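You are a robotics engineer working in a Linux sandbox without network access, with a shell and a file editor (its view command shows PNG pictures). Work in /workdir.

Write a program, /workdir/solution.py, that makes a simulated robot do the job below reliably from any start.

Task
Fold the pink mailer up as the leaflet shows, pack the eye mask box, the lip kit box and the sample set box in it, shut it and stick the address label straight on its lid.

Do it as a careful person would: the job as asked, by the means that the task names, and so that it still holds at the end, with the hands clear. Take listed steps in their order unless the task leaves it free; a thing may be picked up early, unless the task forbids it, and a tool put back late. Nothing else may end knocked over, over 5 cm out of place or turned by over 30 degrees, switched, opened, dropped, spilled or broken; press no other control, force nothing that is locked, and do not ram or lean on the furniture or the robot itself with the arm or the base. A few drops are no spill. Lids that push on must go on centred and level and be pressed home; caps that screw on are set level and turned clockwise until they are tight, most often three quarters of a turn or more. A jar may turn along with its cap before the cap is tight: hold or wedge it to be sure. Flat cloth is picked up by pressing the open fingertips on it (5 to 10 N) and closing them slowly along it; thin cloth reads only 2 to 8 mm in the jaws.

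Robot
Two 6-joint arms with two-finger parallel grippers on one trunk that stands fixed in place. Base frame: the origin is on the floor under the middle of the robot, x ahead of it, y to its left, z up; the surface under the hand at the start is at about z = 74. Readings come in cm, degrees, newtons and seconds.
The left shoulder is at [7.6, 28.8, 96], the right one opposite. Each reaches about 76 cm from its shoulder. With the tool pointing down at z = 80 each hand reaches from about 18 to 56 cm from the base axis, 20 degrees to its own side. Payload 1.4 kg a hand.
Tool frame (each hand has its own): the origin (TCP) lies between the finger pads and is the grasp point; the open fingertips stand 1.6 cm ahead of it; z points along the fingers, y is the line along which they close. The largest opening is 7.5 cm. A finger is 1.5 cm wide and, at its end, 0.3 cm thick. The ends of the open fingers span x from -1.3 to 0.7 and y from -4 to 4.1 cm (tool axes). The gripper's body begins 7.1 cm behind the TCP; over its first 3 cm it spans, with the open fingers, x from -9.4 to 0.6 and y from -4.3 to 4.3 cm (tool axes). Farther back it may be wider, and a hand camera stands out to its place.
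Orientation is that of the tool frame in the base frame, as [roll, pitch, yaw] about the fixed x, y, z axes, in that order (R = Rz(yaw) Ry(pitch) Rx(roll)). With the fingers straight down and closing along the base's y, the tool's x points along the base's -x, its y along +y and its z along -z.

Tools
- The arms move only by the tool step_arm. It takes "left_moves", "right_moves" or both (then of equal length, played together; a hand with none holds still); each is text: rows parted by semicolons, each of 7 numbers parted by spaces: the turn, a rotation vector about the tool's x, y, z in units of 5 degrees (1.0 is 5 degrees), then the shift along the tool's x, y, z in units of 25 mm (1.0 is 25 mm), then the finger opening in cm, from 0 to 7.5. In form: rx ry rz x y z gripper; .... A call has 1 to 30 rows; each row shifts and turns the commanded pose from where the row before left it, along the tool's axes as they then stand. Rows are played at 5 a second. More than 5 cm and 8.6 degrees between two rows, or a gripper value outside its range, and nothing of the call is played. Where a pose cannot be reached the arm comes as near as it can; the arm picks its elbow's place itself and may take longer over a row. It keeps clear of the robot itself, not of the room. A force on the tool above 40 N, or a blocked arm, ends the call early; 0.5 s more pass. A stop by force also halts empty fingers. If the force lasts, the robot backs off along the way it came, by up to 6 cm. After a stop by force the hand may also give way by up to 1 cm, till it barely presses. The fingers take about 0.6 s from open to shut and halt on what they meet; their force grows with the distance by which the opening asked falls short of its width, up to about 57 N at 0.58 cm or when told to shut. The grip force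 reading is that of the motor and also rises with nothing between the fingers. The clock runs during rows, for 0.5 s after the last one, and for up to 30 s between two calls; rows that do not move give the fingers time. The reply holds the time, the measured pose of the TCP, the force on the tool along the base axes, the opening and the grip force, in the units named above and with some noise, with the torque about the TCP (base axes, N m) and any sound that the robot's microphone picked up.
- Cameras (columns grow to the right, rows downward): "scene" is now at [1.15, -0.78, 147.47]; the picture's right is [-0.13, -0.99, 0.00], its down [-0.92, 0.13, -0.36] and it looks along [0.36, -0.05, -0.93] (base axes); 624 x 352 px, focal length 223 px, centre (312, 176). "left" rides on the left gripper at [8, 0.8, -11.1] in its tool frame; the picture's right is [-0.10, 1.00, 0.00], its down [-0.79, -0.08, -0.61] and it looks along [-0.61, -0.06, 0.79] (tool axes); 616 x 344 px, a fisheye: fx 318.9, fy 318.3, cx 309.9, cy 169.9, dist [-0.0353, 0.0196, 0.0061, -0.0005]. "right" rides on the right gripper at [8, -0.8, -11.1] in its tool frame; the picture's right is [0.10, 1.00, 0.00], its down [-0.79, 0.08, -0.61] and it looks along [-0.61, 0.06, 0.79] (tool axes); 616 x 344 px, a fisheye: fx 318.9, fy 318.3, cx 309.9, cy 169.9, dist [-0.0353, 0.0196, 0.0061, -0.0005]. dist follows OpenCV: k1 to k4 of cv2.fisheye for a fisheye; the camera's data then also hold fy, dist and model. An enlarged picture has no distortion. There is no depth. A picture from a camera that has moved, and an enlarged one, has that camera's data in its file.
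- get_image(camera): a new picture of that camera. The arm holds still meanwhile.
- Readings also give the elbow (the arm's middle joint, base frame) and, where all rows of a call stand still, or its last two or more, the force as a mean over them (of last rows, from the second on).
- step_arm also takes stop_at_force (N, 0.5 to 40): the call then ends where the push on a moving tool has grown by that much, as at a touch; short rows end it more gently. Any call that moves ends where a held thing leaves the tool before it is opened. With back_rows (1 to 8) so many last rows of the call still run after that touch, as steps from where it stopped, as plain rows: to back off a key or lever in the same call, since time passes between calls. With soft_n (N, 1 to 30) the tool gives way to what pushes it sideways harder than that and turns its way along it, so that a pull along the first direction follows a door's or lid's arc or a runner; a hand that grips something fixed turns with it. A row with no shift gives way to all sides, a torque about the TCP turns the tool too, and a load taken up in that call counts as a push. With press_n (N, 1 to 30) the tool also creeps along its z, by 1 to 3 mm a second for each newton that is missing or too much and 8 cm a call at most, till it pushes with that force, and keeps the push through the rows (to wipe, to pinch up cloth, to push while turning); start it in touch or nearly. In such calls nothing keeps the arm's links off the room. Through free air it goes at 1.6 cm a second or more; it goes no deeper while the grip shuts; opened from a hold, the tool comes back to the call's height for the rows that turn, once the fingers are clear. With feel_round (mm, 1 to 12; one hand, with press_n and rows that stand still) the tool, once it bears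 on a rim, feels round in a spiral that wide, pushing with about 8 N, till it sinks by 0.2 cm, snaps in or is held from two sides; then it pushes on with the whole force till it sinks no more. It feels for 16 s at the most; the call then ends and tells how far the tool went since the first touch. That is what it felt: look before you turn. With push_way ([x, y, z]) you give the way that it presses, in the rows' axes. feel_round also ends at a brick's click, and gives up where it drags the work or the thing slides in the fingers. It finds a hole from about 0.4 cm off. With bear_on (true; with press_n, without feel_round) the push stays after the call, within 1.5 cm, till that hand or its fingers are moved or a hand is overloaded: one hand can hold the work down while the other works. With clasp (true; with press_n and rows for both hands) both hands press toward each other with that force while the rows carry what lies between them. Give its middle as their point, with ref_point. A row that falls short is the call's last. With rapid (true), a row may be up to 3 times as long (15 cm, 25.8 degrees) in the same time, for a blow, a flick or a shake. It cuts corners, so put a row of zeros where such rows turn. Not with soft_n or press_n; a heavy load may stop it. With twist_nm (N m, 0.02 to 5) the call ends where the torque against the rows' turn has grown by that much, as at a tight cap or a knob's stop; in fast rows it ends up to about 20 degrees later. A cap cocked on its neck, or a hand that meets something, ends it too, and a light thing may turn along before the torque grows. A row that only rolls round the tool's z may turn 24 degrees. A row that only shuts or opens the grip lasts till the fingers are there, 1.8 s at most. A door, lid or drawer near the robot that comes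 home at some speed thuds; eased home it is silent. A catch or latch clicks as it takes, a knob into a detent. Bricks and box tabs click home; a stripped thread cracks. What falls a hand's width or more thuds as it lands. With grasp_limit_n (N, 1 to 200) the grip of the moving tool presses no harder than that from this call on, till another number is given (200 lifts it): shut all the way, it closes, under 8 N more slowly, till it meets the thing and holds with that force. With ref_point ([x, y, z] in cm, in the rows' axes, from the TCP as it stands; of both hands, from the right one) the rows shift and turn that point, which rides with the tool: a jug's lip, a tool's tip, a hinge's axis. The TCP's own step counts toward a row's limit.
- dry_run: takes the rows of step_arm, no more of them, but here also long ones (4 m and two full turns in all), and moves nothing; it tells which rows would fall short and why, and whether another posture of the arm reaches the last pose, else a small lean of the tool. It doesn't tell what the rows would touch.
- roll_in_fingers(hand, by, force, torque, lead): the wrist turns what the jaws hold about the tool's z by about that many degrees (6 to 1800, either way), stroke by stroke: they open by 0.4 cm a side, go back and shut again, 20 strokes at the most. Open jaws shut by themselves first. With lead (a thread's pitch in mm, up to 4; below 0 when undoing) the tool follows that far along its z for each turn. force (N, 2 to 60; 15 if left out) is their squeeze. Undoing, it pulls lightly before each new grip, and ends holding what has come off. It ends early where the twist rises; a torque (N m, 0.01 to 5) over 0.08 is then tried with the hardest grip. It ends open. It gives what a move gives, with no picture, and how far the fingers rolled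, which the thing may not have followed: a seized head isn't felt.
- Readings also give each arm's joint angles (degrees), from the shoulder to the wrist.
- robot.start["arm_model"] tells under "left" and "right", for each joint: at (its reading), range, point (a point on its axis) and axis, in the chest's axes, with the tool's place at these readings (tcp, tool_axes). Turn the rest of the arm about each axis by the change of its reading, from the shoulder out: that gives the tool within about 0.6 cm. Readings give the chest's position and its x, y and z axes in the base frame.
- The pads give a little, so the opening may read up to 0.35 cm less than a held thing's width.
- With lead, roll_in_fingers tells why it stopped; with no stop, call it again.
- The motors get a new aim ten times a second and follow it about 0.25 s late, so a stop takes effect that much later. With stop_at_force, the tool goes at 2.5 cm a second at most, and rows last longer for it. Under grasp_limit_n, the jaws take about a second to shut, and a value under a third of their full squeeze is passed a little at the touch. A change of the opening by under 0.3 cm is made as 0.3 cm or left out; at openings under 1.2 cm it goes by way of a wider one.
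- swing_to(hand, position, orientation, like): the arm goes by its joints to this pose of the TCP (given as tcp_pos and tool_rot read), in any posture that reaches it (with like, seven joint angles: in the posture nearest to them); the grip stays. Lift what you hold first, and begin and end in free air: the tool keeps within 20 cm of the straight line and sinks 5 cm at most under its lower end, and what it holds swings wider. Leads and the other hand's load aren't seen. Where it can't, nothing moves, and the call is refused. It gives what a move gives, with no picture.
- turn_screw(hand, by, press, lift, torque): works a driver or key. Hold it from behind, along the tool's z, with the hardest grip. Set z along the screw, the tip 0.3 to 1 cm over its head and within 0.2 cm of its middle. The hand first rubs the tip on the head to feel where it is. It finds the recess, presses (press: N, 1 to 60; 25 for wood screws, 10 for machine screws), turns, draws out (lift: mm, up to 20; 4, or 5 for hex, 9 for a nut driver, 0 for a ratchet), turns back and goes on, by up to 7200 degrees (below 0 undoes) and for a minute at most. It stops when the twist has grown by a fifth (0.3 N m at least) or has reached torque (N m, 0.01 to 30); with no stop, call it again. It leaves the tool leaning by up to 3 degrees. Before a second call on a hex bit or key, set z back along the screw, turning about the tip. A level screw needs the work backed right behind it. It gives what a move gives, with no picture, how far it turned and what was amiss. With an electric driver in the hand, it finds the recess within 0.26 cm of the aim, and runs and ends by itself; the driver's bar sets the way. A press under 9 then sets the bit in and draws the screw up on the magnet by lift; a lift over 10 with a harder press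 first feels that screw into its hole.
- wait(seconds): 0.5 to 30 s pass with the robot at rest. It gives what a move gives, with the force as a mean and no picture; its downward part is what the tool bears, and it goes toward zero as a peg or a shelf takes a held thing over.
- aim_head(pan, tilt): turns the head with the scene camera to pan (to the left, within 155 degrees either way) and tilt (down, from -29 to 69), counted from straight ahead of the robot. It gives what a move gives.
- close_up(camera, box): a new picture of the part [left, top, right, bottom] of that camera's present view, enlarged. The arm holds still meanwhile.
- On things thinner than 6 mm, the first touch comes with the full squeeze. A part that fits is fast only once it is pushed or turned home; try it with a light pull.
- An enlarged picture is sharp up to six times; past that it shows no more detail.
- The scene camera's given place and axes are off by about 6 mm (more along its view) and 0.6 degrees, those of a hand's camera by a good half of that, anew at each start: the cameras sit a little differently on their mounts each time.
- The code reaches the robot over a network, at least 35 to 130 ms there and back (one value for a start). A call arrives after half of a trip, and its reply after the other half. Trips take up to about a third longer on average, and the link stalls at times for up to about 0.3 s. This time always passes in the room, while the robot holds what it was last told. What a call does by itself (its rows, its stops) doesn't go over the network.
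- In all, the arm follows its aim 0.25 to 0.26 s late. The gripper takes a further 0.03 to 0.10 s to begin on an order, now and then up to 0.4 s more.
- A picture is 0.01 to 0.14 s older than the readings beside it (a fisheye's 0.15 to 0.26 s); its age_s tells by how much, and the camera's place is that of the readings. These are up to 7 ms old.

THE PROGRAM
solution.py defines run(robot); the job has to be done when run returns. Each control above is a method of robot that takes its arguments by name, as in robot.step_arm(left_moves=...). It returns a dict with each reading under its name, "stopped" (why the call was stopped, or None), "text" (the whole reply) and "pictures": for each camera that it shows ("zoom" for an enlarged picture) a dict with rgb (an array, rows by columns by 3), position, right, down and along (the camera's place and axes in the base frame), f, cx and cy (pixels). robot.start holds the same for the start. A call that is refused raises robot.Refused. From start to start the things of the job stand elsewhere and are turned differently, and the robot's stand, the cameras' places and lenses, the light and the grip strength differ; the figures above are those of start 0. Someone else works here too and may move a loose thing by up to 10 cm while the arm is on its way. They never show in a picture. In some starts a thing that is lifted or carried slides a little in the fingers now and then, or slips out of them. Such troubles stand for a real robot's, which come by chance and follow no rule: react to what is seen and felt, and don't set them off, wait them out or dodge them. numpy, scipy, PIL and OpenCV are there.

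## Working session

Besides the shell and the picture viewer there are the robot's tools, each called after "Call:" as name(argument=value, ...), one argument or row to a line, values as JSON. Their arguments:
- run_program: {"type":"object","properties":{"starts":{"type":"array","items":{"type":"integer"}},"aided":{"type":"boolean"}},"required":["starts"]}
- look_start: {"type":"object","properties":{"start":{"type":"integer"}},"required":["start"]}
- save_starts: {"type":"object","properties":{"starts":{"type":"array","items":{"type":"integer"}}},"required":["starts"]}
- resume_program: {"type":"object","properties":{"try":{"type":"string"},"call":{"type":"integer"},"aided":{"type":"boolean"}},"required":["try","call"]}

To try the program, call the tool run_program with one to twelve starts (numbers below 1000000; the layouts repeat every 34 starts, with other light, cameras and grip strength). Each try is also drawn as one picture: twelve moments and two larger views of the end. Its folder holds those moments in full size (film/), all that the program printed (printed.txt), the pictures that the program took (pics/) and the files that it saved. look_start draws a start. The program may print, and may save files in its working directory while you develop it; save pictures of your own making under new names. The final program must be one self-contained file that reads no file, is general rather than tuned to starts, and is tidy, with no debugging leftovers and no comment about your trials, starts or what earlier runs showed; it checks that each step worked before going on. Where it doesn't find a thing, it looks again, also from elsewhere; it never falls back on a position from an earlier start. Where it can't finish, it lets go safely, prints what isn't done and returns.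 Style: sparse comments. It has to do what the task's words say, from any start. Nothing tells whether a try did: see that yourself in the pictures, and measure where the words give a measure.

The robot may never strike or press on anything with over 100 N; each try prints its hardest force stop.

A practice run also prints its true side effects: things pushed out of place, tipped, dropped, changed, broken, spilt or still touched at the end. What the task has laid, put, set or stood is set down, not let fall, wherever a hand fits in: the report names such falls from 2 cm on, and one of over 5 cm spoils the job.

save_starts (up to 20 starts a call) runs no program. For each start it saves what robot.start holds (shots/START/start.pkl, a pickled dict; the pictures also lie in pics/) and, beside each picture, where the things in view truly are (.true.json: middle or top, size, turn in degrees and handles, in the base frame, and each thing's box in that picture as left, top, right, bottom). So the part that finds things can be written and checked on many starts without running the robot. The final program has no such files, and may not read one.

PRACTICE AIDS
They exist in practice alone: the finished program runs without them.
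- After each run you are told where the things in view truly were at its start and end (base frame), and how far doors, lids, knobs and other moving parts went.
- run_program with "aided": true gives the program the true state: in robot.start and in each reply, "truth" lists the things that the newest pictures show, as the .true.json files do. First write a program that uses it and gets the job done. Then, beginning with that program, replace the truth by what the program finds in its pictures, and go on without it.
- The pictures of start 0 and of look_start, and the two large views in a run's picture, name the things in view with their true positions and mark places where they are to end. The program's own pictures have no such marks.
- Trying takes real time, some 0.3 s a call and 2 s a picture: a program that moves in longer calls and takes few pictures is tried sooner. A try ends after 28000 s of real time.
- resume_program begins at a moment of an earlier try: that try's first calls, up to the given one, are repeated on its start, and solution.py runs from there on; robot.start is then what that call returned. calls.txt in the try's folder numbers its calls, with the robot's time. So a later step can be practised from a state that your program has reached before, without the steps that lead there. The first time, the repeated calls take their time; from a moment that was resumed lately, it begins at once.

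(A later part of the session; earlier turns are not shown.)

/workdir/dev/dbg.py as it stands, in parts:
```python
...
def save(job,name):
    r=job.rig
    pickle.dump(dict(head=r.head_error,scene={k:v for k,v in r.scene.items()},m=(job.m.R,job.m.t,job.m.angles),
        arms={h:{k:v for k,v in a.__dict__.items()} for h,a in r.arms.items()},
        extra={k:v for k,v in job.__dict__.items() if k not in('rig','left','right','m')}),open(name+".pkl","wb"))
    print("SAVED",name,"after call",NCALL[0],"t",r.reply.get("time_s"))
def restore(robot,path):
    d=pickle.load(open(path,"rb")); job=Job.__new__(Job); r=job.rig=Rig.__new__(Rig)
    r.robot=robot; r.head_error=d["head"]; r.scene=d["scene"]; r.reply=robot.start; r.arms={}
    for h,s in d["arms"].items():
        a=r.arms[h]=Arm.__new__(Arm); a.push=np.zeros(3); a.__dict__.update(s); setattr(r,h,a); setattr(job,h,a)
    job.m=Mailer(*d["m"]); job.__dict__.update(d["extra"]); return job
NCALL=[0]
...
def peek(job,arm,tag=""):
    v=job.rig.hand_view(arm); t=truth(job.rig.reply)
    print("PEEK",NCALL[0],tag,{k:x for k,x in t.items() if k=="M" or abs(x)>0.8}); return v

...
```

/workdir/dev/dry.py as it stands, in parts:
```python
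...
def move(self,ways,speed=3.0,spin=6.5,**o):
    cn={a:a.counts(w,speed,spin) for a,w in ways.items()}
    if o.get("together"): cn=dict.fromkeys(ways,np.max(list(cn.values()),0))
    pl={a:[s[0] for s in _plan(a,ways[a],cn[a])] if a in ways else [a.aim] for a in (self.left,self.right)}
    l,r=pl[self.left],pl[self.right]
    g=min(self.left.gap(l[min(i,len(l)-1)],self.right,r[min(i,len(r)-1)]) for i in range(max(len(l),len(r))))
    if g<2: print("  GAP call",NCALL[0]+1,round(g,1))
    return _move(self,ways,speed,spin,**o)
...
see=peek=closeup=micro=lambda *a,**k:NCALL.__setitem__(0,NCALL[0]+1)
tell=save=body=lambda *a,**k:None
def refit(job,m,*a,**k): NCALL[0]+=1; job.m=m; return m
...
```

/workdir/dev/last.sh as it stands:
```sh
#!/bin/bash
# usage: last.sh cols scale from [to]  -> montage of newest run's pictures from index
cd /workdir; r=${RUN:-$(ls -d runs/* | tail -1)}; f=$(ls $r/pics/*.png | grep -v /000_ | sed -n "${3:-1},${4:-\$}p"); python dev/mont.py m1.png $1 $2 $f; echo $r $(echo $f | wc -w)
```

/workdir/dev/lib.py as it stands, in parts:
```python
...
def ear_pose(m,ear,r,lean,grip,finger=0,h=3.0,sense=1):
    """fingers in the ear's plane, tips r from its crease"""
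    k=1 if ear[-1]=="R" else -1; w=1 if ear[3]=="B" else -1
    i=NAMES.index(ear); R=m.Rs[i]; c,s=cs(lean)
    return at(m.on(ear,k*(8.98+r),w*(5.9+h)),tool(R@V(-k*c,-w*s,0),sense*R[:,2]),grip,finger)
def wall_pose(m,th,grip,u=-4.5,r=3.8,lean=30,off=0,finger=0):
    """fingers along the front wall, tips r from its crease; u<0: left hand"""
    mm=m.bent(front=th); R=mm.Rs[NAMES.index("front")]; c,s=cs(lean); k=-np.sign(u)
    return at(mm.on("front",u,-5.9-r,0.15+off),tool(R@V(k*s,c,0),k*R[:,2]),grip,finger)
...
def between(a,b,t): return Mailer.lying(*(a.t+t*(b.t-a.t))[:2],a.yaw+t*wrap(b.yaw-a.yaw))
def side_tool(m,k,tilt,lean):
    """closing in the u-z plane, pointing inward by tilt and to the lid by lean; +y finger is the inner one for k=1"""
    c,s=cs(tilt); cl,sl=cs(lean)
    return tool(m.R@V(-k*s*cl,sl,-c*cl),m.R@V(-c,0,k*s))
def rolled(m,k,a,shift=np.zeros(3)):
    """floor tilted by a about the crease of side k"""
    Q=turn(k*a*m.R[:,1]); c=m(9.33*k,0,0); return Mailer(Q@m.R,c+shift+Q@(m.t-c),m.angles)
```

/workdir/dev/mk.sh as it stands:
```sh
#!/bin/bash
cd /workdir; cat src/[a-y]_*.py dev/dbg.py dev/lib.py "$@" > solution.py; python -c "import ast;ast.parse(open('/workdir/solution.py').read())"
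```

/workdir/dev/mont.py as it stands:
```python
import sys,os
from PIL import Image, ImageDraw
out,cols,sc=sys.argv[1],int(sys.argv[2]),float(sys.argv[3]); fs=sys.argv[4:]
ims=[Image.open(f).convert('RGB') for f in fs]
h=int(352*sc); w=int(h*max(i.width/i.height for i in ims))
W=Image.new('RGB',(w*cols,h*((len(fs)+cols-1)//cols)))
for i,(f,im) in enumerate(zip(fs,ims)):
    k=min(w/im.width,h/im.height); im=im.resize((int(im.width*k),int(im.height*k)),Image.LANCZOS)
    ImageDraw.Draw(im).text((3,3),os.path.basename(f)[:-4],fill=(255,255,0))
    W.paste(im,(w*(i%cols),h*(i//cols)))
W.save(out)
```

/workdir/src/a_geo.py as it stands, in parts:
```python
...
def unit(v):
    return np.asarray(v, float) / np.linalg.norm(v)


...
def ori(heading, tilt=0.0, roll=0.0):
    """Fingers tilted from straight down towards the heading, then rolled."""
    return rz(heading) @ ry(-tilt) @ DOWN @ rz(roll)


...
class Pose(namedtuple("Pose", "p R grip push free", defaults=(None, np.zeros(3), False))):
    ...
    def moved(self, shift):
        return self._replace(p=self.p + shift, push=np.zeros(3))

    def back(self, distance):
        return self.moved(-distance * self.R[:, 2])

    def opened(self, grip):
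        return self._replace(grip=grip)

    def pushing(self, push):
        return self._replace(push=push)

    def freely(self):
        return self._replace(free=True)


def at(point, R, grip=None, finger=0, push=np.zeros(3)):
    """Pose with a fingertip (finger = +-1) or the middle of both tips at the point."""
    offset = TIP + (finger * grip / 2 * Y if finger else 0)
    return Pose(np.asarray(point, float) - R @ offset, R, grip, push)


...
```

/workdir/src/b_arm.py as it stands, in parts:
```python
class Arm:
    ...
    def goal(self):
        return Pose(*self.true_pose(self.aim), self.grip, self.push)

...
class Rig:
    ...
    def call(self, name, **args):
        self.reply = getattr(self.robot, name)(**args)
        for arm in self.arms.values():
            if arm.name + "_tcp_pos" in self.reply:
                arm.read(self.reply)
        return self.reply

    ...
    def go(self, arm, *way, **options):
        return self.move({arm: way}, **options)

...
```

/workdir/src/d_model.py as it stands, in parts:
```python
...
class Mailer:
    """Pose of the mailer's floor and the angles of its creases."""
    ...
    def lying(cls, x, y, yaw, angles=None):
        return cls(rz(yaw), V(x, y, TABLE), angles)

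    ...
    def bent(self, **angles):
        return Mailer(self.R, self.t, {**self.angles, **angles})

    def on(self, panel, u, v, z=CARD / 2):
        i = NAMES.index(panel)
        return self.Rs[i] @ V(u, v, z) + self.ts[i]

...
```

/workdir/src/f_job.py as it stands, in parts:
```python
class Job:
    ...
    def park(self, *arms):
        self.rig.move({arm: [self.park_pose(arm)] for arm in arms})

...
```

Call:
resume_program(
  try="037_start4",
  call=56,
  aided=true,
)

```text
start 4: the program ran to its end; ended at 339 s after 30 calls; force stops 0; side effects: parcel front is still touched; picture: runs/039_start4/film.png
truly, at the start (base frame, cm): pink mailer middle [36.6, -5.0, 74.1], turned -91.0 degrees; eye mask box middle [46.0, -43.1, 74.8], turned -52.0 degrees; pink mailer inside top [37.0, -5.0, 74.3], turned -91.0 degrees; lip kit box middle [29.1, -38.5, 74.8], turned -45.0 degrees; sample set box middle [51.3, -26.4, 74.8], turned 76.0 degrees; address label middle [39.3, 32.5, 81.5], turned -111.0 degrees; pink mailer right inner wall middle [36.3, -24.4, 74.1], turned to 0.0 degrees (shut 90.0, open 0.0); label feeder middle [42.6, 31.2, 77.7], turned -111.0 degrees; pink mailer right wall top middle [36.4, -21.0, 74.1], turned to 0.0 degrees (shut 90.0, open 0.0); pink mailer right front ear middle [27.5, -16.5, 74.1], turned to -0.0 degrees (shut 90.0, open 0.0); pink mailer right outer wall middle [36.4, -17.5, 74.1], turned to -0.0 degrees (shut 90.0, open 0.0); pink mailer right back ear middle [45.4, -16.8, 74.1], turned to 0.0 degrees (shut 90.0, open 0.0); pink mailer front wall middle [27.6, -4.9, 74.1], turned to 0.0 degrees (shut 90.0, open 0.0); pink mailer left inner wall middle [37.0, 14.4, 74.1], turned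 to 0.0 degrees (shut 90.0, open 0.0); mailer leaflet middle [63.4, 36.2, 87.3], turned -90.0 degrees; pink mailer left wall top middle [36.9, 11.0, 74.1], turned to 0.0 degrees (shut 90.0, open 0.0)
truly, at the end (base frame, cm): pink mailer middle [39.7, 0.5, 75.5], turned -95.0 degrees; eye mask box middle [46.0, -43.1, 74.8], turned -52.0 degrees; pink mailer inside top [40.1, 0.5, 75.6], turned -95.0 degrees; lip kit box middle [29.1, -38.5, 74.8], turned -45.0 degrees; sample set box middle [51.3, -26.4, 74.8], turned 76.0 degrees; address label middle [39.3, 32.5, 81.5], turned -111.0 degrees; pink mailer left front ear middle [35.0, 12.7, 79.1], turned to 0.1 degrees (shut 90.0, open 0.0); pink mailer front wall middle [34.0, 1.2, 79.7], turned to 81.2 degrees (shut 90.0, open 0.0); pink mailer left outer wall middle [40.8, 13.0, 75.2], turned to 2.1 degrees (shut 90.0, open 0.0); pink mailer left wall top middle [41.1, 16.5, 75.2], turned to -0.4 degrees (shut 90.0, open 0.0); pink mailer left back ear middle [48.4, 11.5, 76.4], turned to -0.5 degrees (shut 90.0, open 0.0); pink mailer left inner wall middle [41.4, 19.9, 75.1], turned to -0.5 degrees (shut 90.0, open 0.0); pink mailer back wall middle [47.5, 0.0, 77.0], turned to 61.9 degrees (shut 90.0, open 0.0); pink mailer right front ear middle [35.8, -8.3, 79.9], turned to 83.4 degrees (shut 90.0, open 0.0); pink mailer right back ear middle [44.5, -8.9, 78.8], turned to 87.7 degrees (shut 90.0, open 0.0); pink mailer right outer wall middle [38.7, -11.9, 76.0], turned to 0.6 degrees (shut 90.0, open 0.0)
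truly, parts that move: pink mailer right inner wall turns from 90 (shut) to 0 (open) degrees: 0 at the start, 0 to 0.7 on the way, 0.7 at the end; pink mailer right wall top turns from 90 (shut) to 0 (open) degrees: 0 at the start, 0 to 1.1 on the way, 1 at the end; pink mailer right front ear turns from 90 (shut) to 0 (open) degrees: -0 at the start, -0 to 163.1 on the way, 83.4 at the end; pink mailer right outer wall turns from 90 (shut) to 0 (open) degrees: -0 at the start, -0 to 10 on the way, 0.6 at the end; pink mailer right back ear turns from 90 (shut) to 0 (open) degrees: 0 at the start, 0 to 148.1 on the way, 87.7 at the end; pink mailer front wall turns from 90 (shut) to 0 (open) degrees: 0 at the start, 0 to 83.9 on the way, 81.2 at the end; pink mailer left inner wall turns from 90 (shut) to 0 (open) degrees: 0 at the start, -0.9 to 0 on the way, -0.5 at the end; pink mailer left wall top turns from 90 (shut) to 0 (open) degrees: 0 at the start, -3.2 to 0 on the way, -0.4 at the end
arFL': 1.2, 'outerR': 7.2, 'front': 1.1, 'topR': 1.1, 'wingR': -10.0, 'outerL': -6.3, 'topL': -3.2, 'back': 66.5}
   NOTE 61 stopped in row 3 (left hand): the held thing left the tool; the commanded pose is now the measured one
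H2 [62] left tip [-4.22 -5.91  9.37] goal [-4.5  -6.46  8.89] F [-0.6   0.89  1.1 ] dq [ 0.12  0.03 -0.19 -1.36  0.21 -0.37] open 0.3
down [63] left tip [-3.96 -6.51  3.96] goal [-3.87 -6.21  3.94] F [-1.26 -2.72  1.5 ] dq [-0.02 -0.14  0.11  0.66 -0.11 -0.06] open 0.26
SEE 66  {'M': ([39.5, 0.6, 75.3], -96.0, 11), 'earFL': 1.2, 'front': 80.5, 'earBL': -1.1, 'back': 76.7, 'innerL': -0.9, 'lid': -1.3}
   FIT [39.77  0.04] -95.5 {'front': (88, 3.7), 'back': (71, 0.6), 'earBR': (21, 2.8), 'wingR': (-2, 2.7)} 0.43 106
SAVED h2 after call 66 t None
90 [68] right tip [10.26  3.85  2.6 ] goal [9.48 3.   2.56] F [ 1.68  2.37 -0.6 ] dq [-0.76 -0.35 -0.06 -0.2   1.57 -1.38] open 0.0
PEEK 69  {'M': ([39.5, 0.6, 75.3], -95.0, 11), 'earBR': 66.4, 'earFL': 1.2, 'front': 80.5, 'topR': 1.0, 'wingR': -10.0, 'back': 78.1}
SEE 70  {'M': ([39.5, 0.6, 75.3], -95.0, 11), 'earBR': 66.4, 'earFL': 1.2, 'front': 80.5, 'topR': 1.0, 'wingR': -10.0, 'back': 78.1}
165 [71] right tip [6.13 4.7  1.88] goal [5.73 5.01 1.91] F [ 2.24 -1.39  2.5 ] dq [-0.36 -0.59  0.84  0.16 -0.47 -1.27] open 0.0
PEEK 72  {'M': ([40.1, 1.0, 75.3], -93.0, 11), 'earBR': 148.1, 'earFL': 1.2, 'front': 79.5, 'back': 61.9, 'topR': 1.0, 'earFR': 4.8, 'wingR': -10.0}
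SEE 73  {'M': ([40.1, 1.0, 75.3], -93.0, 11), 'earBR': 148.0, 'earFL': 1.2, 'front': 79.5, 'back': 61.9, 'topR': 1.0, 'earFR': 4.8, 'wingR': -10.0}
front [77] right tip [ 5.8  -4.66  4.03] goal [ 5.41 -5.31  3.79] F [0.22 1.83 1.6 ] dq [-0.29 -1.14  0.72 -0.97  1.55 -1.02] open 0.0
SEE 78  {'M': ([40.1, 1.0, 75.3], -95.0, 9), 'earFR': 163.1, 'earFL': 1.2, 'front': 82.1, 'outerR': 2.0, 'earBR': 87.9, 'topR': 1.0, 'back': 62.6}
SEE 81  {'M': ([40.0, 0.9, 75.3], -95.0, 11), 'earFL': 1.2, 'front': 80.0, 'earBL': -1.1, 'back': 62.7, 'earFR': 83.7, 'earBR': 87.9, 'outerR': 1.0}
SAVED ears after call 81 t None
 [82] left tip [-3.41 -9.84 12.72] goal [-4.01 -9.97 12.92] F [-2.55 -1.65 -0.3 ] dq [ 0.2  -0.2   0.13 -1.38 -0.59  0.02] open 0.26
SEE 83  {'M': ([36.4, 0.1, 80.4], -88.0, 34), 'earFL': 1.2, 'front': 60.0, 'earFR': 83.4, 'earBL': -1.1, 'back': 62.7, 'earBR': 87.7, 'outerR': 9.9}
SEE 86  {'M': ([39.7, 0.5, 75.5], -95.0, 10), 'front': 81.1, 'outerL': 2.1, 'back': 61.9, 'earFR': 83.4, 'earBR': 87.7}
SAVED pre after call 86 t None
```

```bash
cd /workdir
cat >> dev/lib.py <<'EOF'
def roll_way(m,k=1,v=-0.5):
    """(u,z of the inner fingertip's pad edge, opening, tilt, lean)"""
    pts=[(19.5,1.2,0,52,10),(18.5,4.5,0,52,12),(16.5,8.0,0,50,15),(13.5,10.2,0,42,18),(10.2,11.0,2,28,22),(7.8,10.8,4,15,25),(5.8,9.6,6,5,25),(4.6,8.0,7,0,25),(4.3,6.4,7,0,25),
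         (4.6,4.8,6.2,0,25),(5.5,3.4,4.6,0,25),(6.8,2.5,3.0,0,25),(7.9,2.2,1.8,0,25)]
    return [at(m(k*u,v,z),side_tool(m,k,t,l),g,k) for u,z,g,t,l in pts]
EOF
cat > dev/e.py <<'EOF'
def run(robot):
    job=restore(robot,"/workdir/runs/039_start4/ears.pkl"); NCALL[0]=81; rig=job.rig
    L,Rt=job.left,job.right; A=L.goal
    rig.go(L,A.moved(-3*Z),A.moved(-3*Z),speed=1); tell(job,L,"press")
    A=L.pose; rig.go(L,A.opened(0),A.opened(1.5),A.opened(1.5),A.opened(1.5))
    m=refit(job,job.m.bent(front=80,back=64,earBR=88,earFR=84),dict(front=4,back=5,earBR=6,earFR=6,wingR=8))
    rig.go(L,wall_pose(m,85,1.5,lean=32),*[wall_pose(m,91,0,lean=32)]*4); tell(job,L,"H2")
    def bp(th,g): return at(m.bent(back=th,earBR=90).on("earBR",8.98+3.2,5.9+3.2),side_tool(m,1,0,35+(th-90)*0.4),g)
    S=bp(64,4); rig.go(Rt,S.back(7).freely(),S); peek(job,Rt)
    rig.go(Rt,*[bp(64,0)]*4,*[bp(th,0) for th in (72,80,88,94,94)]); see(job,"pulled",uvz=(4,0,3),half=20)
    S=bp(84,3); rig.go(Rt,bp(84,0),S,S,S.back(7)); job.park(Rt)
    m=refit(job,m.bent(front=90,back=77),dict(front=3,back=5,earBR=6,earFR=6,wingR=8)); save(job,"ready")
    m3=Mailer.lying(36,8,-90)
    way=[wall_pose(rolled(between(m,m3,t),1,50*t),92,0,lean=32) for t in np.linspace(0,1,9)]
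    rig.go(L,*way); tell(job,L); see(job); rig.call("wait",seconds=4)
    rig.go(L,*way[::-1],way[0].pushing(-3*Z))
    m=refit(job,m.bent(outerR=25),dict(front=3,back=5,earBR=6,earFR=6,outerR=8,innerR=4)); save(job,"pre")
    way=roll_way(m); U=m.R[:,0]
    rig.go(Rt,way[0].moved(5*U+5*Z).freely(),way[0].moved(5*U),way[0])
    for a,b in ((1,3),(3,5),(5,7),(7,9),(9,11),(11,13)):
        rig.go(Rt,*way[a:b],speed=1.5); tell(job,Rt,b,1); peek(job,Rt); see(job,uvz=(6,0,3),half=20)
    save(job,"rolled")
EOF
dev/mk.sh dev/e.py && python dev/dry.py | tail -12
```

```text
dry ok 116
```

Call:
resume_program(
  try="039_start4",
  call=81,
  aided=true,
)

```text
start 4: the program ran to its end; ended at 369 s after 35 calls; force stops 0; side effects: parcel front is still touched; parcel right side is still touched; parcel right inner is still touched; picture: runs/040_start4/film.png
truly, at the start (base frame, cm): pink mailer middle [36.6, -5.0, 74.1], turned -91.0 degrees; eye mask box middle [46.0, -43.1, 74.8], turned -52.0 degrees; pink mailer inside top [37.0, -5.0, 74.3], turned -91.0 degrees; lip kit box middle [29.1, -38.5, 74.8], turned -45.0 degrees; sample set box middle [51.3, -26.4, 74.8], turned 76.0 degrees; address label middle [39.3, 32.5, 81.5], turned -111.0 degrees; pink mailer right inner wall middle [36.3, -24.4, 74.1], turned to 0.0 degrees (shut 90.0, open 0.0); label feeder middle [42.6, 31.2, 77.7], turned -111.0 degrees; pink mailer right wall top middle [36.4, -21.0, 74.1], turned to 0.0 degrees (shut 90.0, open 0.0); pink mailer right front ear middle [27.5, -16.5, 74.1], turned to -0.0 degrees (shut 90.0, open 0.0); pink mailer right outer wall middle [36.4, -17.5, 74.1], turned to -0.0 degrees (shut 90.0, open 0.0); pink mailer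 right back ear middle [45.4, -16.8, 74.1], turned to 0.0 degrees (shut 90.0, open 0.0); pink mailer front wall middle [27.6, -4.9, 74.1], turned to 0.0 degrees (shut 90.0, open 0.0); pink mailer left inner wall middle [37.0, 14.4, 74.1], turned to 0.0 degrees (shut 90.0, open 0.0); mailer leaflet middle [63.4, 36.2, 87.3], turned -90.0 degrees; pink mailer left wall top middle [36.9, 11.0, 74.1], turned to 0.0 degrees (shut 90.0, open 0.0)
truly, at the end (base frame, cm): pink mailer middle [42.5, -0.9, 75.1], turned -94.0 degrees; eye mask box middle [46.0, -43.1, 74.8], turned -52.0 degrees; pink mailer inside top [42.9, -0.9, 75.2], turned -94.0 degrees; lip kit box middle [29.1, -38.5, 74.8], turned -45.0 degrees; sample set box middle [51.3, -26.4, 74.8], turned 76.0 degrees; address label middle [39.3, 32.5, 81.5], turned -111.0 degrees; pink mailer right wall top middle [43.0, -10.1, 81.6], turned to 33.2 degrees (shut 90.0, open 0.0); pink mailer right inner wall middle [42.8, -8.0, 79.4], turned to 109.7 degrees (shut 90.0, open 0.0); pink mailer right outer wall middle [42.4, -10.3, 78.2], turned to 89.5 degrees (shut 90.0, open 0.0); pink mailer right back ear middle [46.7, -10.2, 78.0], turned to 89.6 degrees (shut 90.0, open 0.0); pink mailer right front ear middle [38.9, -9.7, 78.9], turned to 89.5 degrees (shut 90.0, open 0.0); pink mailer left front ear middle [37.6, 11.1, 79.2], turned to 1.2 degrees (shut 90.0, open 0.0); pink mailer front wall middle [36.8, -0.5, 79.2], turned to 83.1 degrees (shut 90.0, open 0.0); pink mailer left outer wall middle [43.3, 11.6, 75.3], turned to 0.5 degrees (shut 90.0, open 0.0); pink mailer back wall middle [49.7, -1.3, 77.1], turned to 74.0 degrees (shut 90.0, open 0.0); pink mailer right lid wing middle [53.2, -12.1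, 84.9], turned to -9.9 degrees (shut 90.0, open 0.0)
truly, parts that move: pink mailer right inner wall turns from 90 (shut) to 0 (open) degrees: 0 at the start, 0 to 109.7 on the way, 109.7 at the end; pink mailer right wall top turns from 90 (shut) to 0 (open) degrees: 0 at the start, 0 to 58.6 on the way, 33.2 at the end; pink mailer right front ear turns from 90 (shut) to 0 (open) degrees: -0 at the start, -0 to 163.1 on the way, 89.5 at the end; pink mailer right outer wall turns from 90 (shut) to 0 (open) degrees: -0 at the start, -0 to 92.5 on the way, 89.5 at the end; pink mailer right back ear turns from 90 (shut) to 0 (open) degrees: 0 at the start, 0 to 148.1 on the way, 89.6 at the end; pink mailer front wall turns from 90 (shut) to 0 (open) degrees: 0 at the start, 0 to 90.9 on the way, 83.1 at the end; pink mailer left inner wall turns from 90 (shut) to 0 (open) degrees: 0 at the start, -0.9 to 0 on the way, -0.6 at the end; pink mailer left wall top turns from 90 (shut) to 0 (open) degrees: 0 at the start, -3.2 to 0 on the way, -0.5 at the end
.4, 'earFR': 82.9, 'earBR': 87.2, 'wingR': -9.9}
5 [102] right tip [10.58 -0.35 11.22] goal [10.21 -0.51 10.99] F [ 0.9   0.07 -0.5 ] dq [-0.26 -0.98  0.76 -0.74  0.62 -1.11] open 2.01
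PEEK 103  {'M': ([42.3, -1.2, 75.2], -94.0, 10), 'innerR': 4.1, 'topR': 4.8, 'earFL': 1.2, 'front': 82.3, 'outerR': 82.5, 'earFR': 88.0, 'earBR': 87.2, 'wingR': -9.9}
SEE 104  {'M': ([42.3, -1.2, 75.2], -94.0, 10), 'innerR': 4.1, 'topR': 4.8, 'earFL': 1.2, 'front': 82.3, 'outerR': 82.5, 'earFR': 88.0, 'earBR': 87.2, 'wingR': -9.9}
7 [105] right tip [ 6.67 -0.41 10.29] goal [ 5.81 -0.51  9.58] F [ 4.42 -2.89  2.1 ] dq [-0.05 -1.97  1.1   0.08  2.08 -1.08] open 5.97
PEEK 106  {'M': ([42.4, -1.0, 75.2], -94.0, 10), 'topR': 34.6, 'innerR': 13.1, 'earFL': 1.2, 'front': 82.2, 'outerR': 92.5, 'earFR': 108.1, 'earBR': 98.2, 'wingR': -9.9}
SEE 107  {'M': ([42.4, -1.0, 75.2], -94.0, 10), 'topR': 34.6, 'innerR': 13.1, 'earFL': 1.2, 'front': 82.2, 'outerR': 92.5, 'earFR': 108.1, 'earBR': 98.2, 'wingR': -9.9}
9 [108] right tip [4.48 0.13 7.72] goal [ 4.32 -0.51  6.38] F [ 1.46 -0.7   3.1 ] dq [ 0.11 -2.31  0.87 -1.14  1.73 -0.9 ] open 6.96
PEEK 109  {'M': ([42.4, -1.0, 75.2], -94.0, 10), 'topR': 58.6, 'innerR': 34.3, 'outerR': 92.4, 'earFL': 1.2, 'earFR': 108.1, 'front': 82.3, 'earBR': 104.6, 'wingR': -9.9}
SEE 110  {'M': ([42.4, -1.0, 75.2], -94.0, 10), 'topR': 58.6, 'innerR': 34.2, 'outerR': 92.4, 'earFL': 1.2, 'earFR': 108.1, 'front': 82.3, 'earBR': 104.6, 'wingR': -9.9}
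11 [111] right tip [4.88 0.96 5.2 ] goal [ 5.52 -0.51  3.39] F [-0.12  0.29  4.8 ] dq [ 0.14 -2.24  0.3  -2.71  1.47 -0.95] open 4.59
PEEK 112  {'M': ([42.4, -1.0, 75.2], -94.0, 10), 'innerR': 84.2, 'topR': 41.4, 'outerR': 90.9, 'earBR': 95.0, 'earFR': 94.8, 'earFL': 1.2, 'front': 82.3, 'back': 73.8, 'wingR': -9.9}
SEE 113  {'M': ([42.4, -1.0, 75.2], -94.0, 10), 'innerR': 84.2, 'topR': 41.4, 'outerR': 90.8, 'earBR': 94.9, 'earFR': 94.2, 'earFL': 1.2, 'front': 82.3, 'back': 73.8, 'wingR': -9.9}
13 [114] right tip [6.59 1.07 5.05] goal [ 7.92 -0.51  2.19] F [ 3.92 -4.13 13.1 ] dq [ 0.17 -3.83 -0.03 -1.39  1.21 -0.24] open 2.74
PEEK 115  {'M': ([42.5, -0.9, 75.1], -94.0, 9), 'topR': 33.4, 'innerR': 109.1, 'outerR': 89.9, 'earBR': 90.4, 'earFR': 89.6, 'earFL': 1.2, 'front': 83.1, 'back': 74.0, 'wingR': -9.9}
SEE 116  {'M': ([42.5, -0.9, 75.1], -94.0, 9), 'topR': 33.2, 'innerR': 109.5, 'outerR': 89.6, 'earBR': 89.8, 'earFR': 89.5, 'earFL': 1.2, 'front': 83.1, 'back': 74.0, 'wingR': -9.9}
SAVED rolled after call 116 t None
```

```bash
cd /workdir && head -22 runs/040_start4/printed.txt | cut -c1-240; dev/last.sh 4 0.7 4
```

```text
press [82] left tip [-5.55 -6.4   1.6 ] goal [-5.43 -6.59  0.94] F [-2.99 -1.29  7.1 ] dq [-0.23 -1.09 -0.25  1.12  0.16  0.06] open 0.26
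SEE 84  {'M': ([41.1, 0.6, 74.3], -95.0, 1), 'earFL': 1.2, 'front': 76.0, 'earBL': -1.1, 'back': 63.9, 'earFR': 83.7, 'earBR': 87.8}
   FIT [40.35  0.13] -94.9 {'front': (80, 3.8), 'back': (63, 0.7), 'earBR': (88, 6.0), 'earFR': (84, 6.0), 'wingR': (-6, 2.8)} 0.56 126
H2 [85] left tip [-4.39 -5.49  4.06] goal [-4.5  -5.83  3.95] F [ 0.15 -0.59  1.6 ] dq [ 0.03 -0.13  0.01 -0.7   0.22 -0.32] open 0.2
PEEK 87  {'M': ([41.3, -0.6, 75.5], -95.0, 12), 'earBR': 87.8, 'earFL': 1.2, 'front': 77.3, 'earFR': 83.6, 'back': 64.2, 'topR': 1.0, 'wingR': -9.9}
SEE 89 pulled {'M': ([41.5, -0.2, 75.4], -94.0, 12), 'earBR': 92.6, 'earFR': 83.6, 'earFL': 1.2, 'outerR': 2.6, 'front': 77.6, 'topR': 0.9, 'back': 78.4, 'wingR': -9.9}
SEE 92  {'M': ([41.5, -0.3, 75.4], -94.0, 12), 'earFL': 1.2, 'front': 77.7, 'earBL': -1.1, 'back': 75.8, 'earFR': 83.6, 'earBR': 88.0}
   FIT [41.94 -0.79] -94.0 {'front': (90, 2.9), 'back': (71, 0.6), 'earBR': (88, 6.0), 'earFR': (84, 6.0), 'wingR': (-3, 3.1)} 0.34 78
SAVED ready after call 92 t None
 [93] left tip [ -3.55 -11.48  13.15] goal [ -4.48 -12.06  13.13] F [-2.51 -1.38  0.2 ] dq [ 0.19 -0.55 -0.28 -2.09 -0.14 -0.16] open 0.2
SEE 94  {'M': ([37.6, 1.5, 81.8], -88.0, 47), 'earFL': 1.2, 'front': 84.7, 'earBL': -1.1, 'back': 74.7, 'earFR': 82.9, 'earBR': 87.2}
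SEE 97  {'M': ([42.4, -1.1, 75.2], -94.0, 10), 'earFL': 1.2, 'front': 82.3, 'earBL': -1.1, 'back': 73.9, 'earFR': 82.9, 'earBR': 87.2}
   FIT [42.61 -1.66] -94.2 {'front': (90, 2.9), 'back': (70, 0.5), 'earBR': (88, 2.0), 'earFR': (84, 6.0), 'outerR': (20, 1.9), 'innerR': (0, 3.7)} 0.43 104
SAVED pre after call 97 t None
3 [99] right tip [16.63 -0.17  8.22] goal [16.5  -0.51  7.99] F [ 0.55  2.05 -1.  ] dq [-0.08 -0.46 -0.17 -0.25  0.23 -0.82] open 0.0
PEEK 100  {'M': ([42.3, -1.2, 75.2], -94.0, 10), 'innerR': 4.1, 'topR': 4.8, 'earFL': 1.2, 'front': 82.3, 'outerR': 42.4, 'earFR': 82.9, 'earBR': 87.2, 'wingR': -9.9}
SEE 101  {'M': ([42.3, -1.2, 75.2], -94.0, 10), 'innerR': 4.1, 'topR': 4.8, 'earFL': 1.2, 'front': 82.3, 'outerR': 42.4, 'earFR': 82.9, 'earBR': 87.2, 'wingR': -9.9}
5 [102] right tip [10.58 -0.35 11.22] goal [10.21 -0.51 10.99] F [ 0.9   0.07 -0.5 ] dq [-0.26 -0.98  0.76 -0.74  0.62 -1.11] open 2.01
PEEK 103  {'M': ([42.3, -1.2, 75.2], -94.0, 10), 'innerR': 4.1, 'topR': 4.8, 'earFL': 1.2, 'front': 82.3, 'outerR': 82.5, 'earFR': 88.0, 'earBR': 87.2, 'wingR': -9.9}
SEE 104  {'M': ([42.3, -1.2, 75.2], -94.0, 10), 'innerR': 4.1, 'topR': 4.8, 'earFL': 1.2, 'front': 82.3, 'outerR': 82.5, 'earFR': 88.0, 'earBR': 87.2, 'wingR': -9.9}
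7 [105] right tip [ 6.67 -0.41 10.29] goal [ 5.81 -0.51  9.58] F [ 4.42 -2.89  2.1 ] dq [-0.05 -1.97  1.1   0.08  2.08 -1.08] open 5.97
PEEK 106  {'M': ([42.4, -1.0, 75.2], -94.0, 10), 'topR': 34.6, 'innerR': 13.1, 'earFL': 1.2, 'front': 82.2, 'outerR': 92.5, 'earFR': 108.1, 'earBR': 98.2, 'wingR': -9.9}
runs/040_start4 16
```

View /workdir/m1.png

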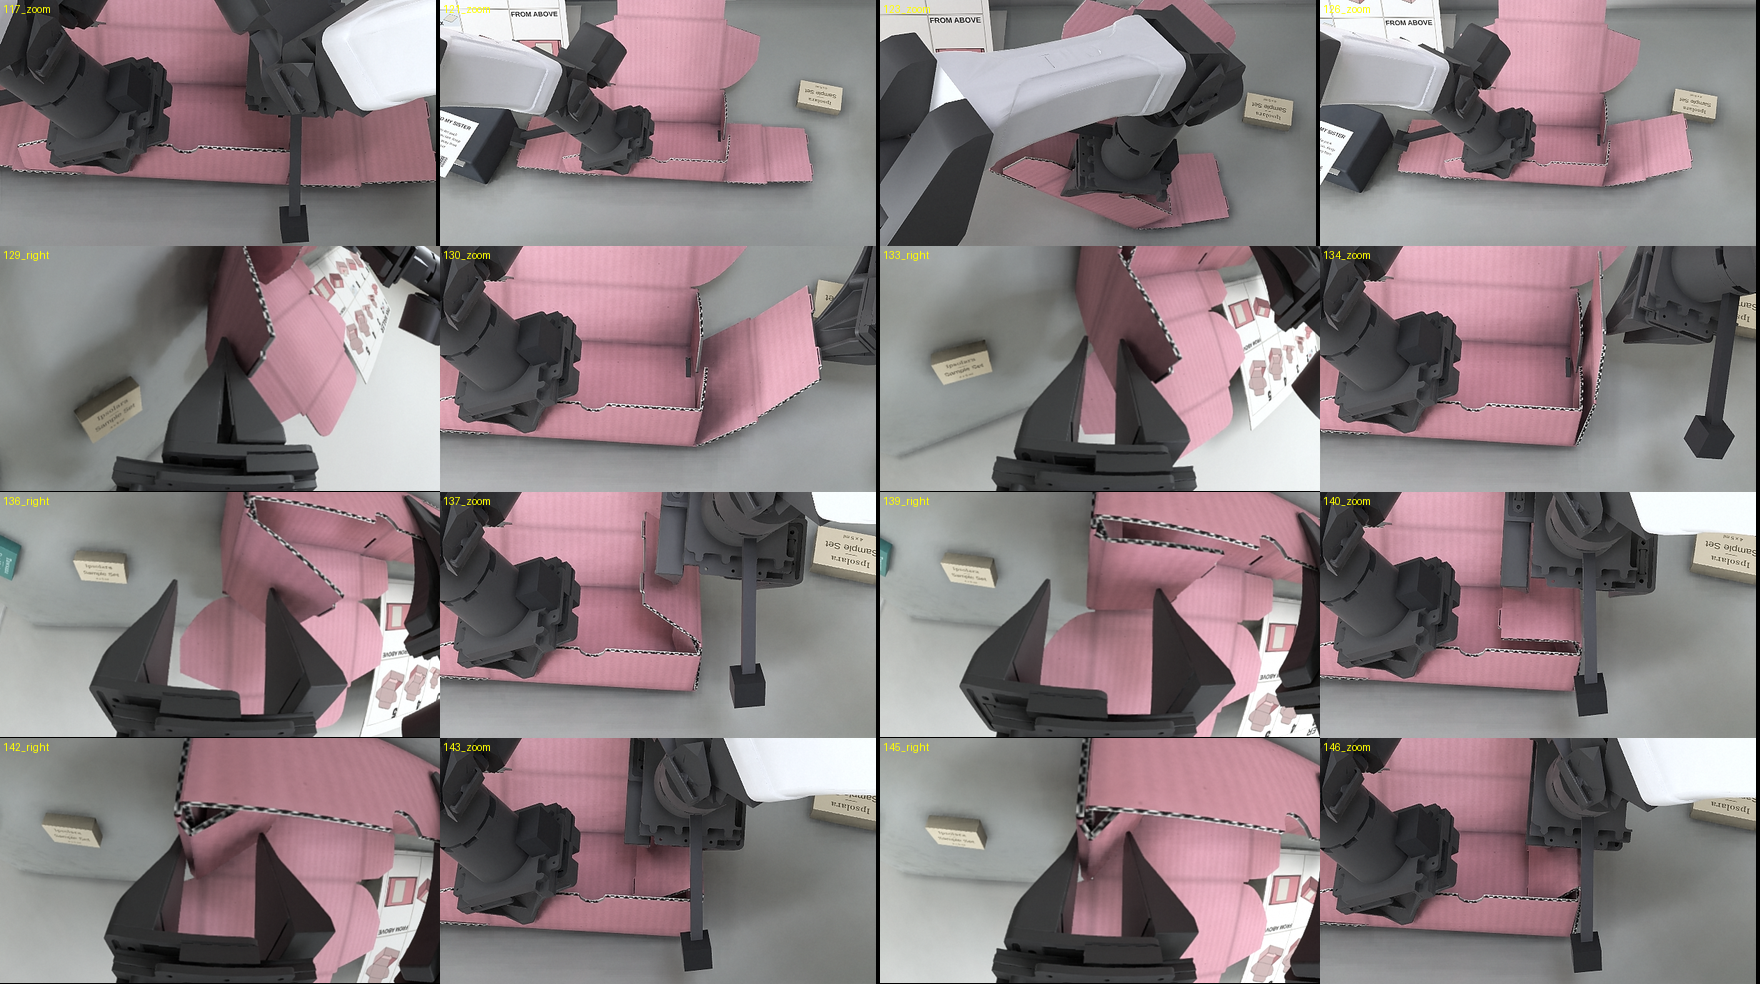

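```bash
cd /workdir
cat > dev/e.py <<'EOF'
def run(robot):
    job=restore(robot,"/workdir/runs/037_start4/creep.pkl"); NCALL[0]=56; rig=job.rig
    L,Rt=job.left,job.right; m=m1=job.m
    def ep(mm,a,th,g=0,lean=34,f=0,h=3.6): return ear_pose(mm.bent(earBR=a,back=th),"earBR",2.4,lean,g,f,h=h)
    rig.go(Rt,ep(m1,14,80,2),*[ep(m1,14,80)]*3,*[ep(m1,np.interp(th,(80,115),(14,0)),th) for th in range(90,141,10)])
    m=refit(job,m.bent(back=134),dict(back=4,wingR=10,lid=4))
    RH=ori(-25,8); W=m.R[:,1]
    def tip(th,F=0): return at(m.bent(back=th).on("back",-2,5.9+4.8,-0.2),RH,0,push=-F*unit(Z+np.interp(th,(135,172),(0.35,0))*W))
    S=tip(134); rig.go(L,S.moved(10*Z).freely(),S.moved(2*Z)); rig.go(L,S,tip(134,4),speed=1); see(job)
    A=Rt.goal.opened(2); rig.go(Rt,A,A,A.back(6)); job.park(Rt); see(job,"alone")
    for th,F in ((138,8),(145,14),(155,20),(170,25)):
        rig.go(L,tip(th,F),tip(th,F),speed=0.7); tell(job,L,F); see(job)
    rig.call("wait",seconds=8)
    rig.go(L,tip(170,5),tip(170),*[tip(th) for th in range(160,119,-10)],tip(120).moved(14*Z+4*W)); job.park(L); see(job,"rest"); save(job,"flat")
EOF
dev/mk.sh dev/e.py && python dev/dry.py | tail -12
```

```text
  WARN call 57 right room 1.0 step 15 / 16 joint margin [157.  73.  33.  29.  28.  31.]
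  WARN call 62 right room 1.0 step 1 / 4 joint margin [146.  74.  29.  29.  20.  15.]Traceback (most recent call last):
  File "/workdir/dev/dry.py", line 32, in <module>
    run(Dry()); print("dry ok",NCALL[0])
    ~~~^^^^^^^
  File "<string>", line 919, in run
  File "<string>", line 335, in go
  File "/workdir/dev/dry.py", line 23, in move
    pl={a:[s[0] for s in _plan(a,ways[a],cn[a])] if a in ways else [a.aim] for a in (self.left,self.right)}
                         ~~~~~^^^^^^^^^^^^^^^^^
  File "<string>", line 255, in plan
Failed: the left hand cannot reach [45.  3. 94.]
```

```bash
cd /workdir && sed -i 's/RH=ori(-25,8)/RH=ori(-25,16)/; s/tip(120).moved(14\*Z+4\*W)/tip(120).moved(14*Z+2*W)/' dev/e.py && dev/mk.sh dev/e.py && python dev/dry.py | tail -5
```

```text
  WARN call 57 right room 1.0 step 15 / 16 joint margin [157.  73.  33.  29.  28.  31.]
  WARN call 62 right room 1.0 step 1 / 4 joint margin [146.  74.  29.  29.  20.  15.]
dry ok 76
```

Call:
resume_program(
  try="037_start4",
  call=56,
  aided=true,
)

```text
start 4: the program ran to its end; ended at 308 s after 20 calls; force stops 0; side effects: none; picture: runs/041_start4/film.png
truly, at the start (base frame, cm): pink mailer middle [36.6, -5.0, 74.1], turned -91.0 degrees; eye mask box middle [46.0, -43.1, 74.8], turned -52.0 degrees; pink mailer inside top [37.0, -5.0, 74.3], turned -91.0 degrees; lip kit box middle [29.1, -38.5, 74.8], turned -45.0 degrees; sample set box middle [51.3, -26.4, 74.8], turned 76.0 degrees; address label middle [39.3, 32.5, 81.5], turned -111.0 degrees; pink mailer right inner wall middle [36.3, -24.4, 74.1], turned to 0.0 degrees (shut 90.0, open 0.0); label feeder middle [42.6, 31.2, 77.7], turned -111.0 degrees; pink mailer right wall top middle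 [36.4, -21.0, 74.1], turned to 0.0 degrees (shut 90.0, open 0.0); pink mailer right front ear middle [27.5, -16.5, 74.1], turned to -0.0 degrees (shut 90.0, open 0.0); pink mailer right outer wall middle [36.4, -17.5, 74.1], turned to -0.0 degrees (shut 90.0, open 0.0); pink mailer right back ear middle [45.4, -16.8, 74.1], turned to 0.0 degrees (shut 90.0, open 0.0); pink mailer front wall middle [27.6, -4.9, 74.1], turned to 0.0 degrees (shut 90.0, open 0.0); pink mailer left inner wall middle [37.0, 14.4, 74.1], turned to 0.0 degrees (shut 90.0, open 0.0); mailer leaflet middle [63.4, 36.2, 87.3], turned -90.0 degrees; pink mailer left wall top middle [36.9, 11.0, 74.1], turned to 0.0 degrees (shut 90.0, open 0.0)
truly, at the end (base frame, cm): pink mailer middle [32.1, -0.5, 74.1], turned -94.0 degrees; eye mask box middle [46.0, -43.1, 74.8], turned -52.0 degrees; pink mailer inside top [32.5, -0.6, 74.3], turned -94.0 degrees; lip kit box middle [29.1, -38.5, 74.8], turned -45.0 degrees; sample set box middle [51.3, -26.4, 74.8], turned 76.0 degrees; address label middle [39.3, 32.5, 81.5], turned -111.0 degrees; label feeder middle [42.6, 31.2, 77.7], turned -111.0 degrees; pink mailer right lid wing middle [40.1, -11.7, 85.9], turned to -8.7 degrees (shut 90.0, open 0.0); pink mailer right inner wall middle [30.7, -19.9, 74.3], turned to 0.7 degrees (shut 90.0, open 0.0); pink mailer left inner wall middle [33.6, 18.8, 74.2], turned to 0.6 degrees (shut 90.0, open 0.0); pink mailer right wall top middle [30.9, -16.5, 74.2], turned to 1.0 degrees (shut 90.0, open 0.0); pink mailer left lid wing middle [41.3, 9.3, 86.0], turned to 1.0 degrees (shut 90.0, open 0.0); pink mailer right back ear middle [37.6, -12.6, 77.1], turned to 0.7 degrees (shut 90.0, open 0.0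); pink mailer left wall top middle [33.4, 15.4, 74.2], turned to 0.9 degrees (shut 90.0, open 0.0); pink mailer right outer wall middle [31.2, -13.0, 74.2], turned to 0.0 degrees (shut 90.0, open 0.0); pink mailer right front ear middle [22.4, -11.4, 74.3], turned to 1.1 degrees (shut 90.0, open 0.0)
truly, parts that move: pink mailer right inner wall turns from 90 (shut) to 0 (open) degrees: 0 at the start, 0 to 0.7 on the way, 0.7 at the end; pink mailer right wall top turns from 90 (shut) to 0 (open) degrees: 0 at the start, 0 to 1.3 on the way, 1 at the end; pink mailer right front ear turns from 90 (shut) to 0 (open) degrees: -0 at the start, -0 to 1.3 on the way, 1.1 at the end; pink mailer right outer wall turns from 90 (shut) to 0 (open) degrees: -0 at the start, -1.4 to -0 on the way, 0 at the end; pink mailer right back ear turns from 90 (shut) to 0 (open) degrees: 0 at the start, -10 to 13.8 on the way, 0.7 at the end; pink mailer front wall turns from 90 (shut) to 0 (open) degrees: 0 at the start, 0 to 1.5 on the way, 1.2 at the end; pink mailer left inner wall turns from 90 (shut) to 0 (open) degrees: 0 at the start, 0 to 0.6 on the way, 0.6 at the end; pink mailer left wall top turns from 90 (shut) to 0 (open) degrees: 0 at the start, 0 to 0.9 on the way, 0.9 at the end
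SEE 58  {'M': ([38.3, 1.6, 74.5], -78.0, 3), 'earBR': 1.7, 'outerR': -1.4, 'topR': 1.3, 'wingR': -20.2, 'earFR': 1.2, 'back': 136.2, 'lid': -3.7, 'front': 1.5}
   FIT [37.8   1.19] -78.7 {'back': (132, 3.7), 'wingR': (0, 10.0), 'lid': (0, 4.0)} 0.49 123
SEE 61  {'M': ([38.3, 1.6, 74.4], -79.0, 2), 'earBR': 0.9, 'back': 136.9, 'outerR': -0.9, 'topR': 1.3, 'lid': -4.3, 'wingR': -19.8, 'earBL': -3.1}
SEE 64 alone {'M': ([36.1, 1.2, 74.2], -78.0, 0), 'back': 119.3, 'earBL': -1.1, 'earBR': 2.2, 'front': 1.2, 'topL': 0.9, 'wingR': -8.7}
8 [65] left tip [-2.72  1.68  3.06] goal [-2.01  2.56  3.62] F [-1.    0.61  7.3 ] dq [ 0.07  0.3   0.75  1.15 -0.45  0.24] open 0.0
SEE 66  {'M': ([35.9, 1.2, 74.1], -78.0, 0), 'back': 126.3, 'lid': -7.3, 'earBL': -1.1, 'front': 1.2, 'topL': 0.9, 'earBR': 0.9, 'wingR': -8.7}
14 [67] left tip [-2.9   1.28  2.63] goal [-2.01  2.16  3.18] F [ 0.63  2.12 13.7 ] dq [-0.02  0.42  0.49  1.76 -0.27  0.39] open 0.0
SEE 68  {'M': ([35.8, 1.2, 74.1], -79.0, 0), 'back': 131.9, 'lid': -13.7, 'earBL': -1.1, 'wingL': -2.8, 'front': 1.2, 'topL': 0.9, 'wingR': -8.7, 'earFL': 1.2}
20 [69] left tip [-4.22  0.41  1.55] goal [-2.01  1.69  2.49] F [ 0.27  3.41 19.3 ] dq [-0.2   0.79  0.85  3.73  0.87 -0.07] open 0.0
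SEE 70  {'M': ([32.5, 0.5, 74.1], -98.0, 0), 'earBL': -1.4, 'back': 135.4, 'lid': -13.5, 'topL': 0.9, 'earFL': 1.2, 'front': 1.2, 'earBR': -1.0}
25 [71] left tip [-4.75  0.61  1.12] goal [-2.01  1.23  1.32] F [ 0.39  1.45 27.5 ] dq [-0.41  0.21 -0.09  5.56  3.04 -0.03] open 0.0
SEE 72  {'M': ([32.5, 0.5, 74.2], -98.0, 0), 'earBL': -3.2, 'back': 137.3, 'wingL': -1.0, 'topL': 0.9, 'lid': -14.8, 'earFL': 1.2, 'front': 1.2, 'earBR': -2.9}
SEE 76 rest {'M': ([32.1, -0.5, 74.1], -94.0, 0), 'wingR': -8.7, 'topR': 1.0, 'wingL': 1.0, 'topL': 0.9, 'earFR': 1.1}
SAVED flat after call 76 t None
```

```bash
cd /workdir && cat > dev/e.py <<'EOF'
def run(robot):
    job=restore(robot,"/workdir/runs/037_start4/creep.pkl"); NCALL[0]=56; rig=job.rig
    L,Rt=job.left,job.right; m=m1=job.m
    def ep(mm,a,th,g=0,lean=34,f=0,h=3.6): return ear_pose(mm.bent(earBR=a,back=th),"earBR",2.4,lean,g,f,h=h)
    rig.go(Rt,ep(m1,14,80,2),*[ep(m1,14,80)]*3,*[ep(m1,np.interp(th,(80,115),(14,0)),th) for th in range(90,141,10)])
    m=refit(job,m.bent(back=134),dict(back=4,wingR=10,lid=4))
    RH=ori(-25,12); W=m.R[:,1]
    def tip(th,F=0): return at(m.bent(back=th).on("back",2,5.9+5.4,-0.2),RH,0,push=-F*unit(Z+np.interp(th,(135,172),(0.6,0.1))*W))
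    S=tip(134); rig.go(L,S.moved(10*Z).freely(),S.moved(2*Z)); rig.go(L,S,tip(134,4),speed=1); see(job)
    for th,F in ((138,8),(140,14),(143,20),(146,27)):
        rig.move({L:[tip(th,F),tip(th,F)],Rt:[ep(m1,-(th-138),th+2).pushing(-0.3*F*Z)]},speed=0.7); tell(job,L,F); tell(job,Rt); see(job)
    peek(job,L)
EOF
dev/mk.sh dev/e.py && python dev/dry.py | tail -5
```

```text
  WARN call 57 right room 1.0 step 15 / 16 joint margin [157.  73.  33.  29.  28.  31.]
  WARN call 62 right room 1.0 step 0 / 1 joint margin [157.  74.  33.  29.  28.  31.]
dry ok 70
```

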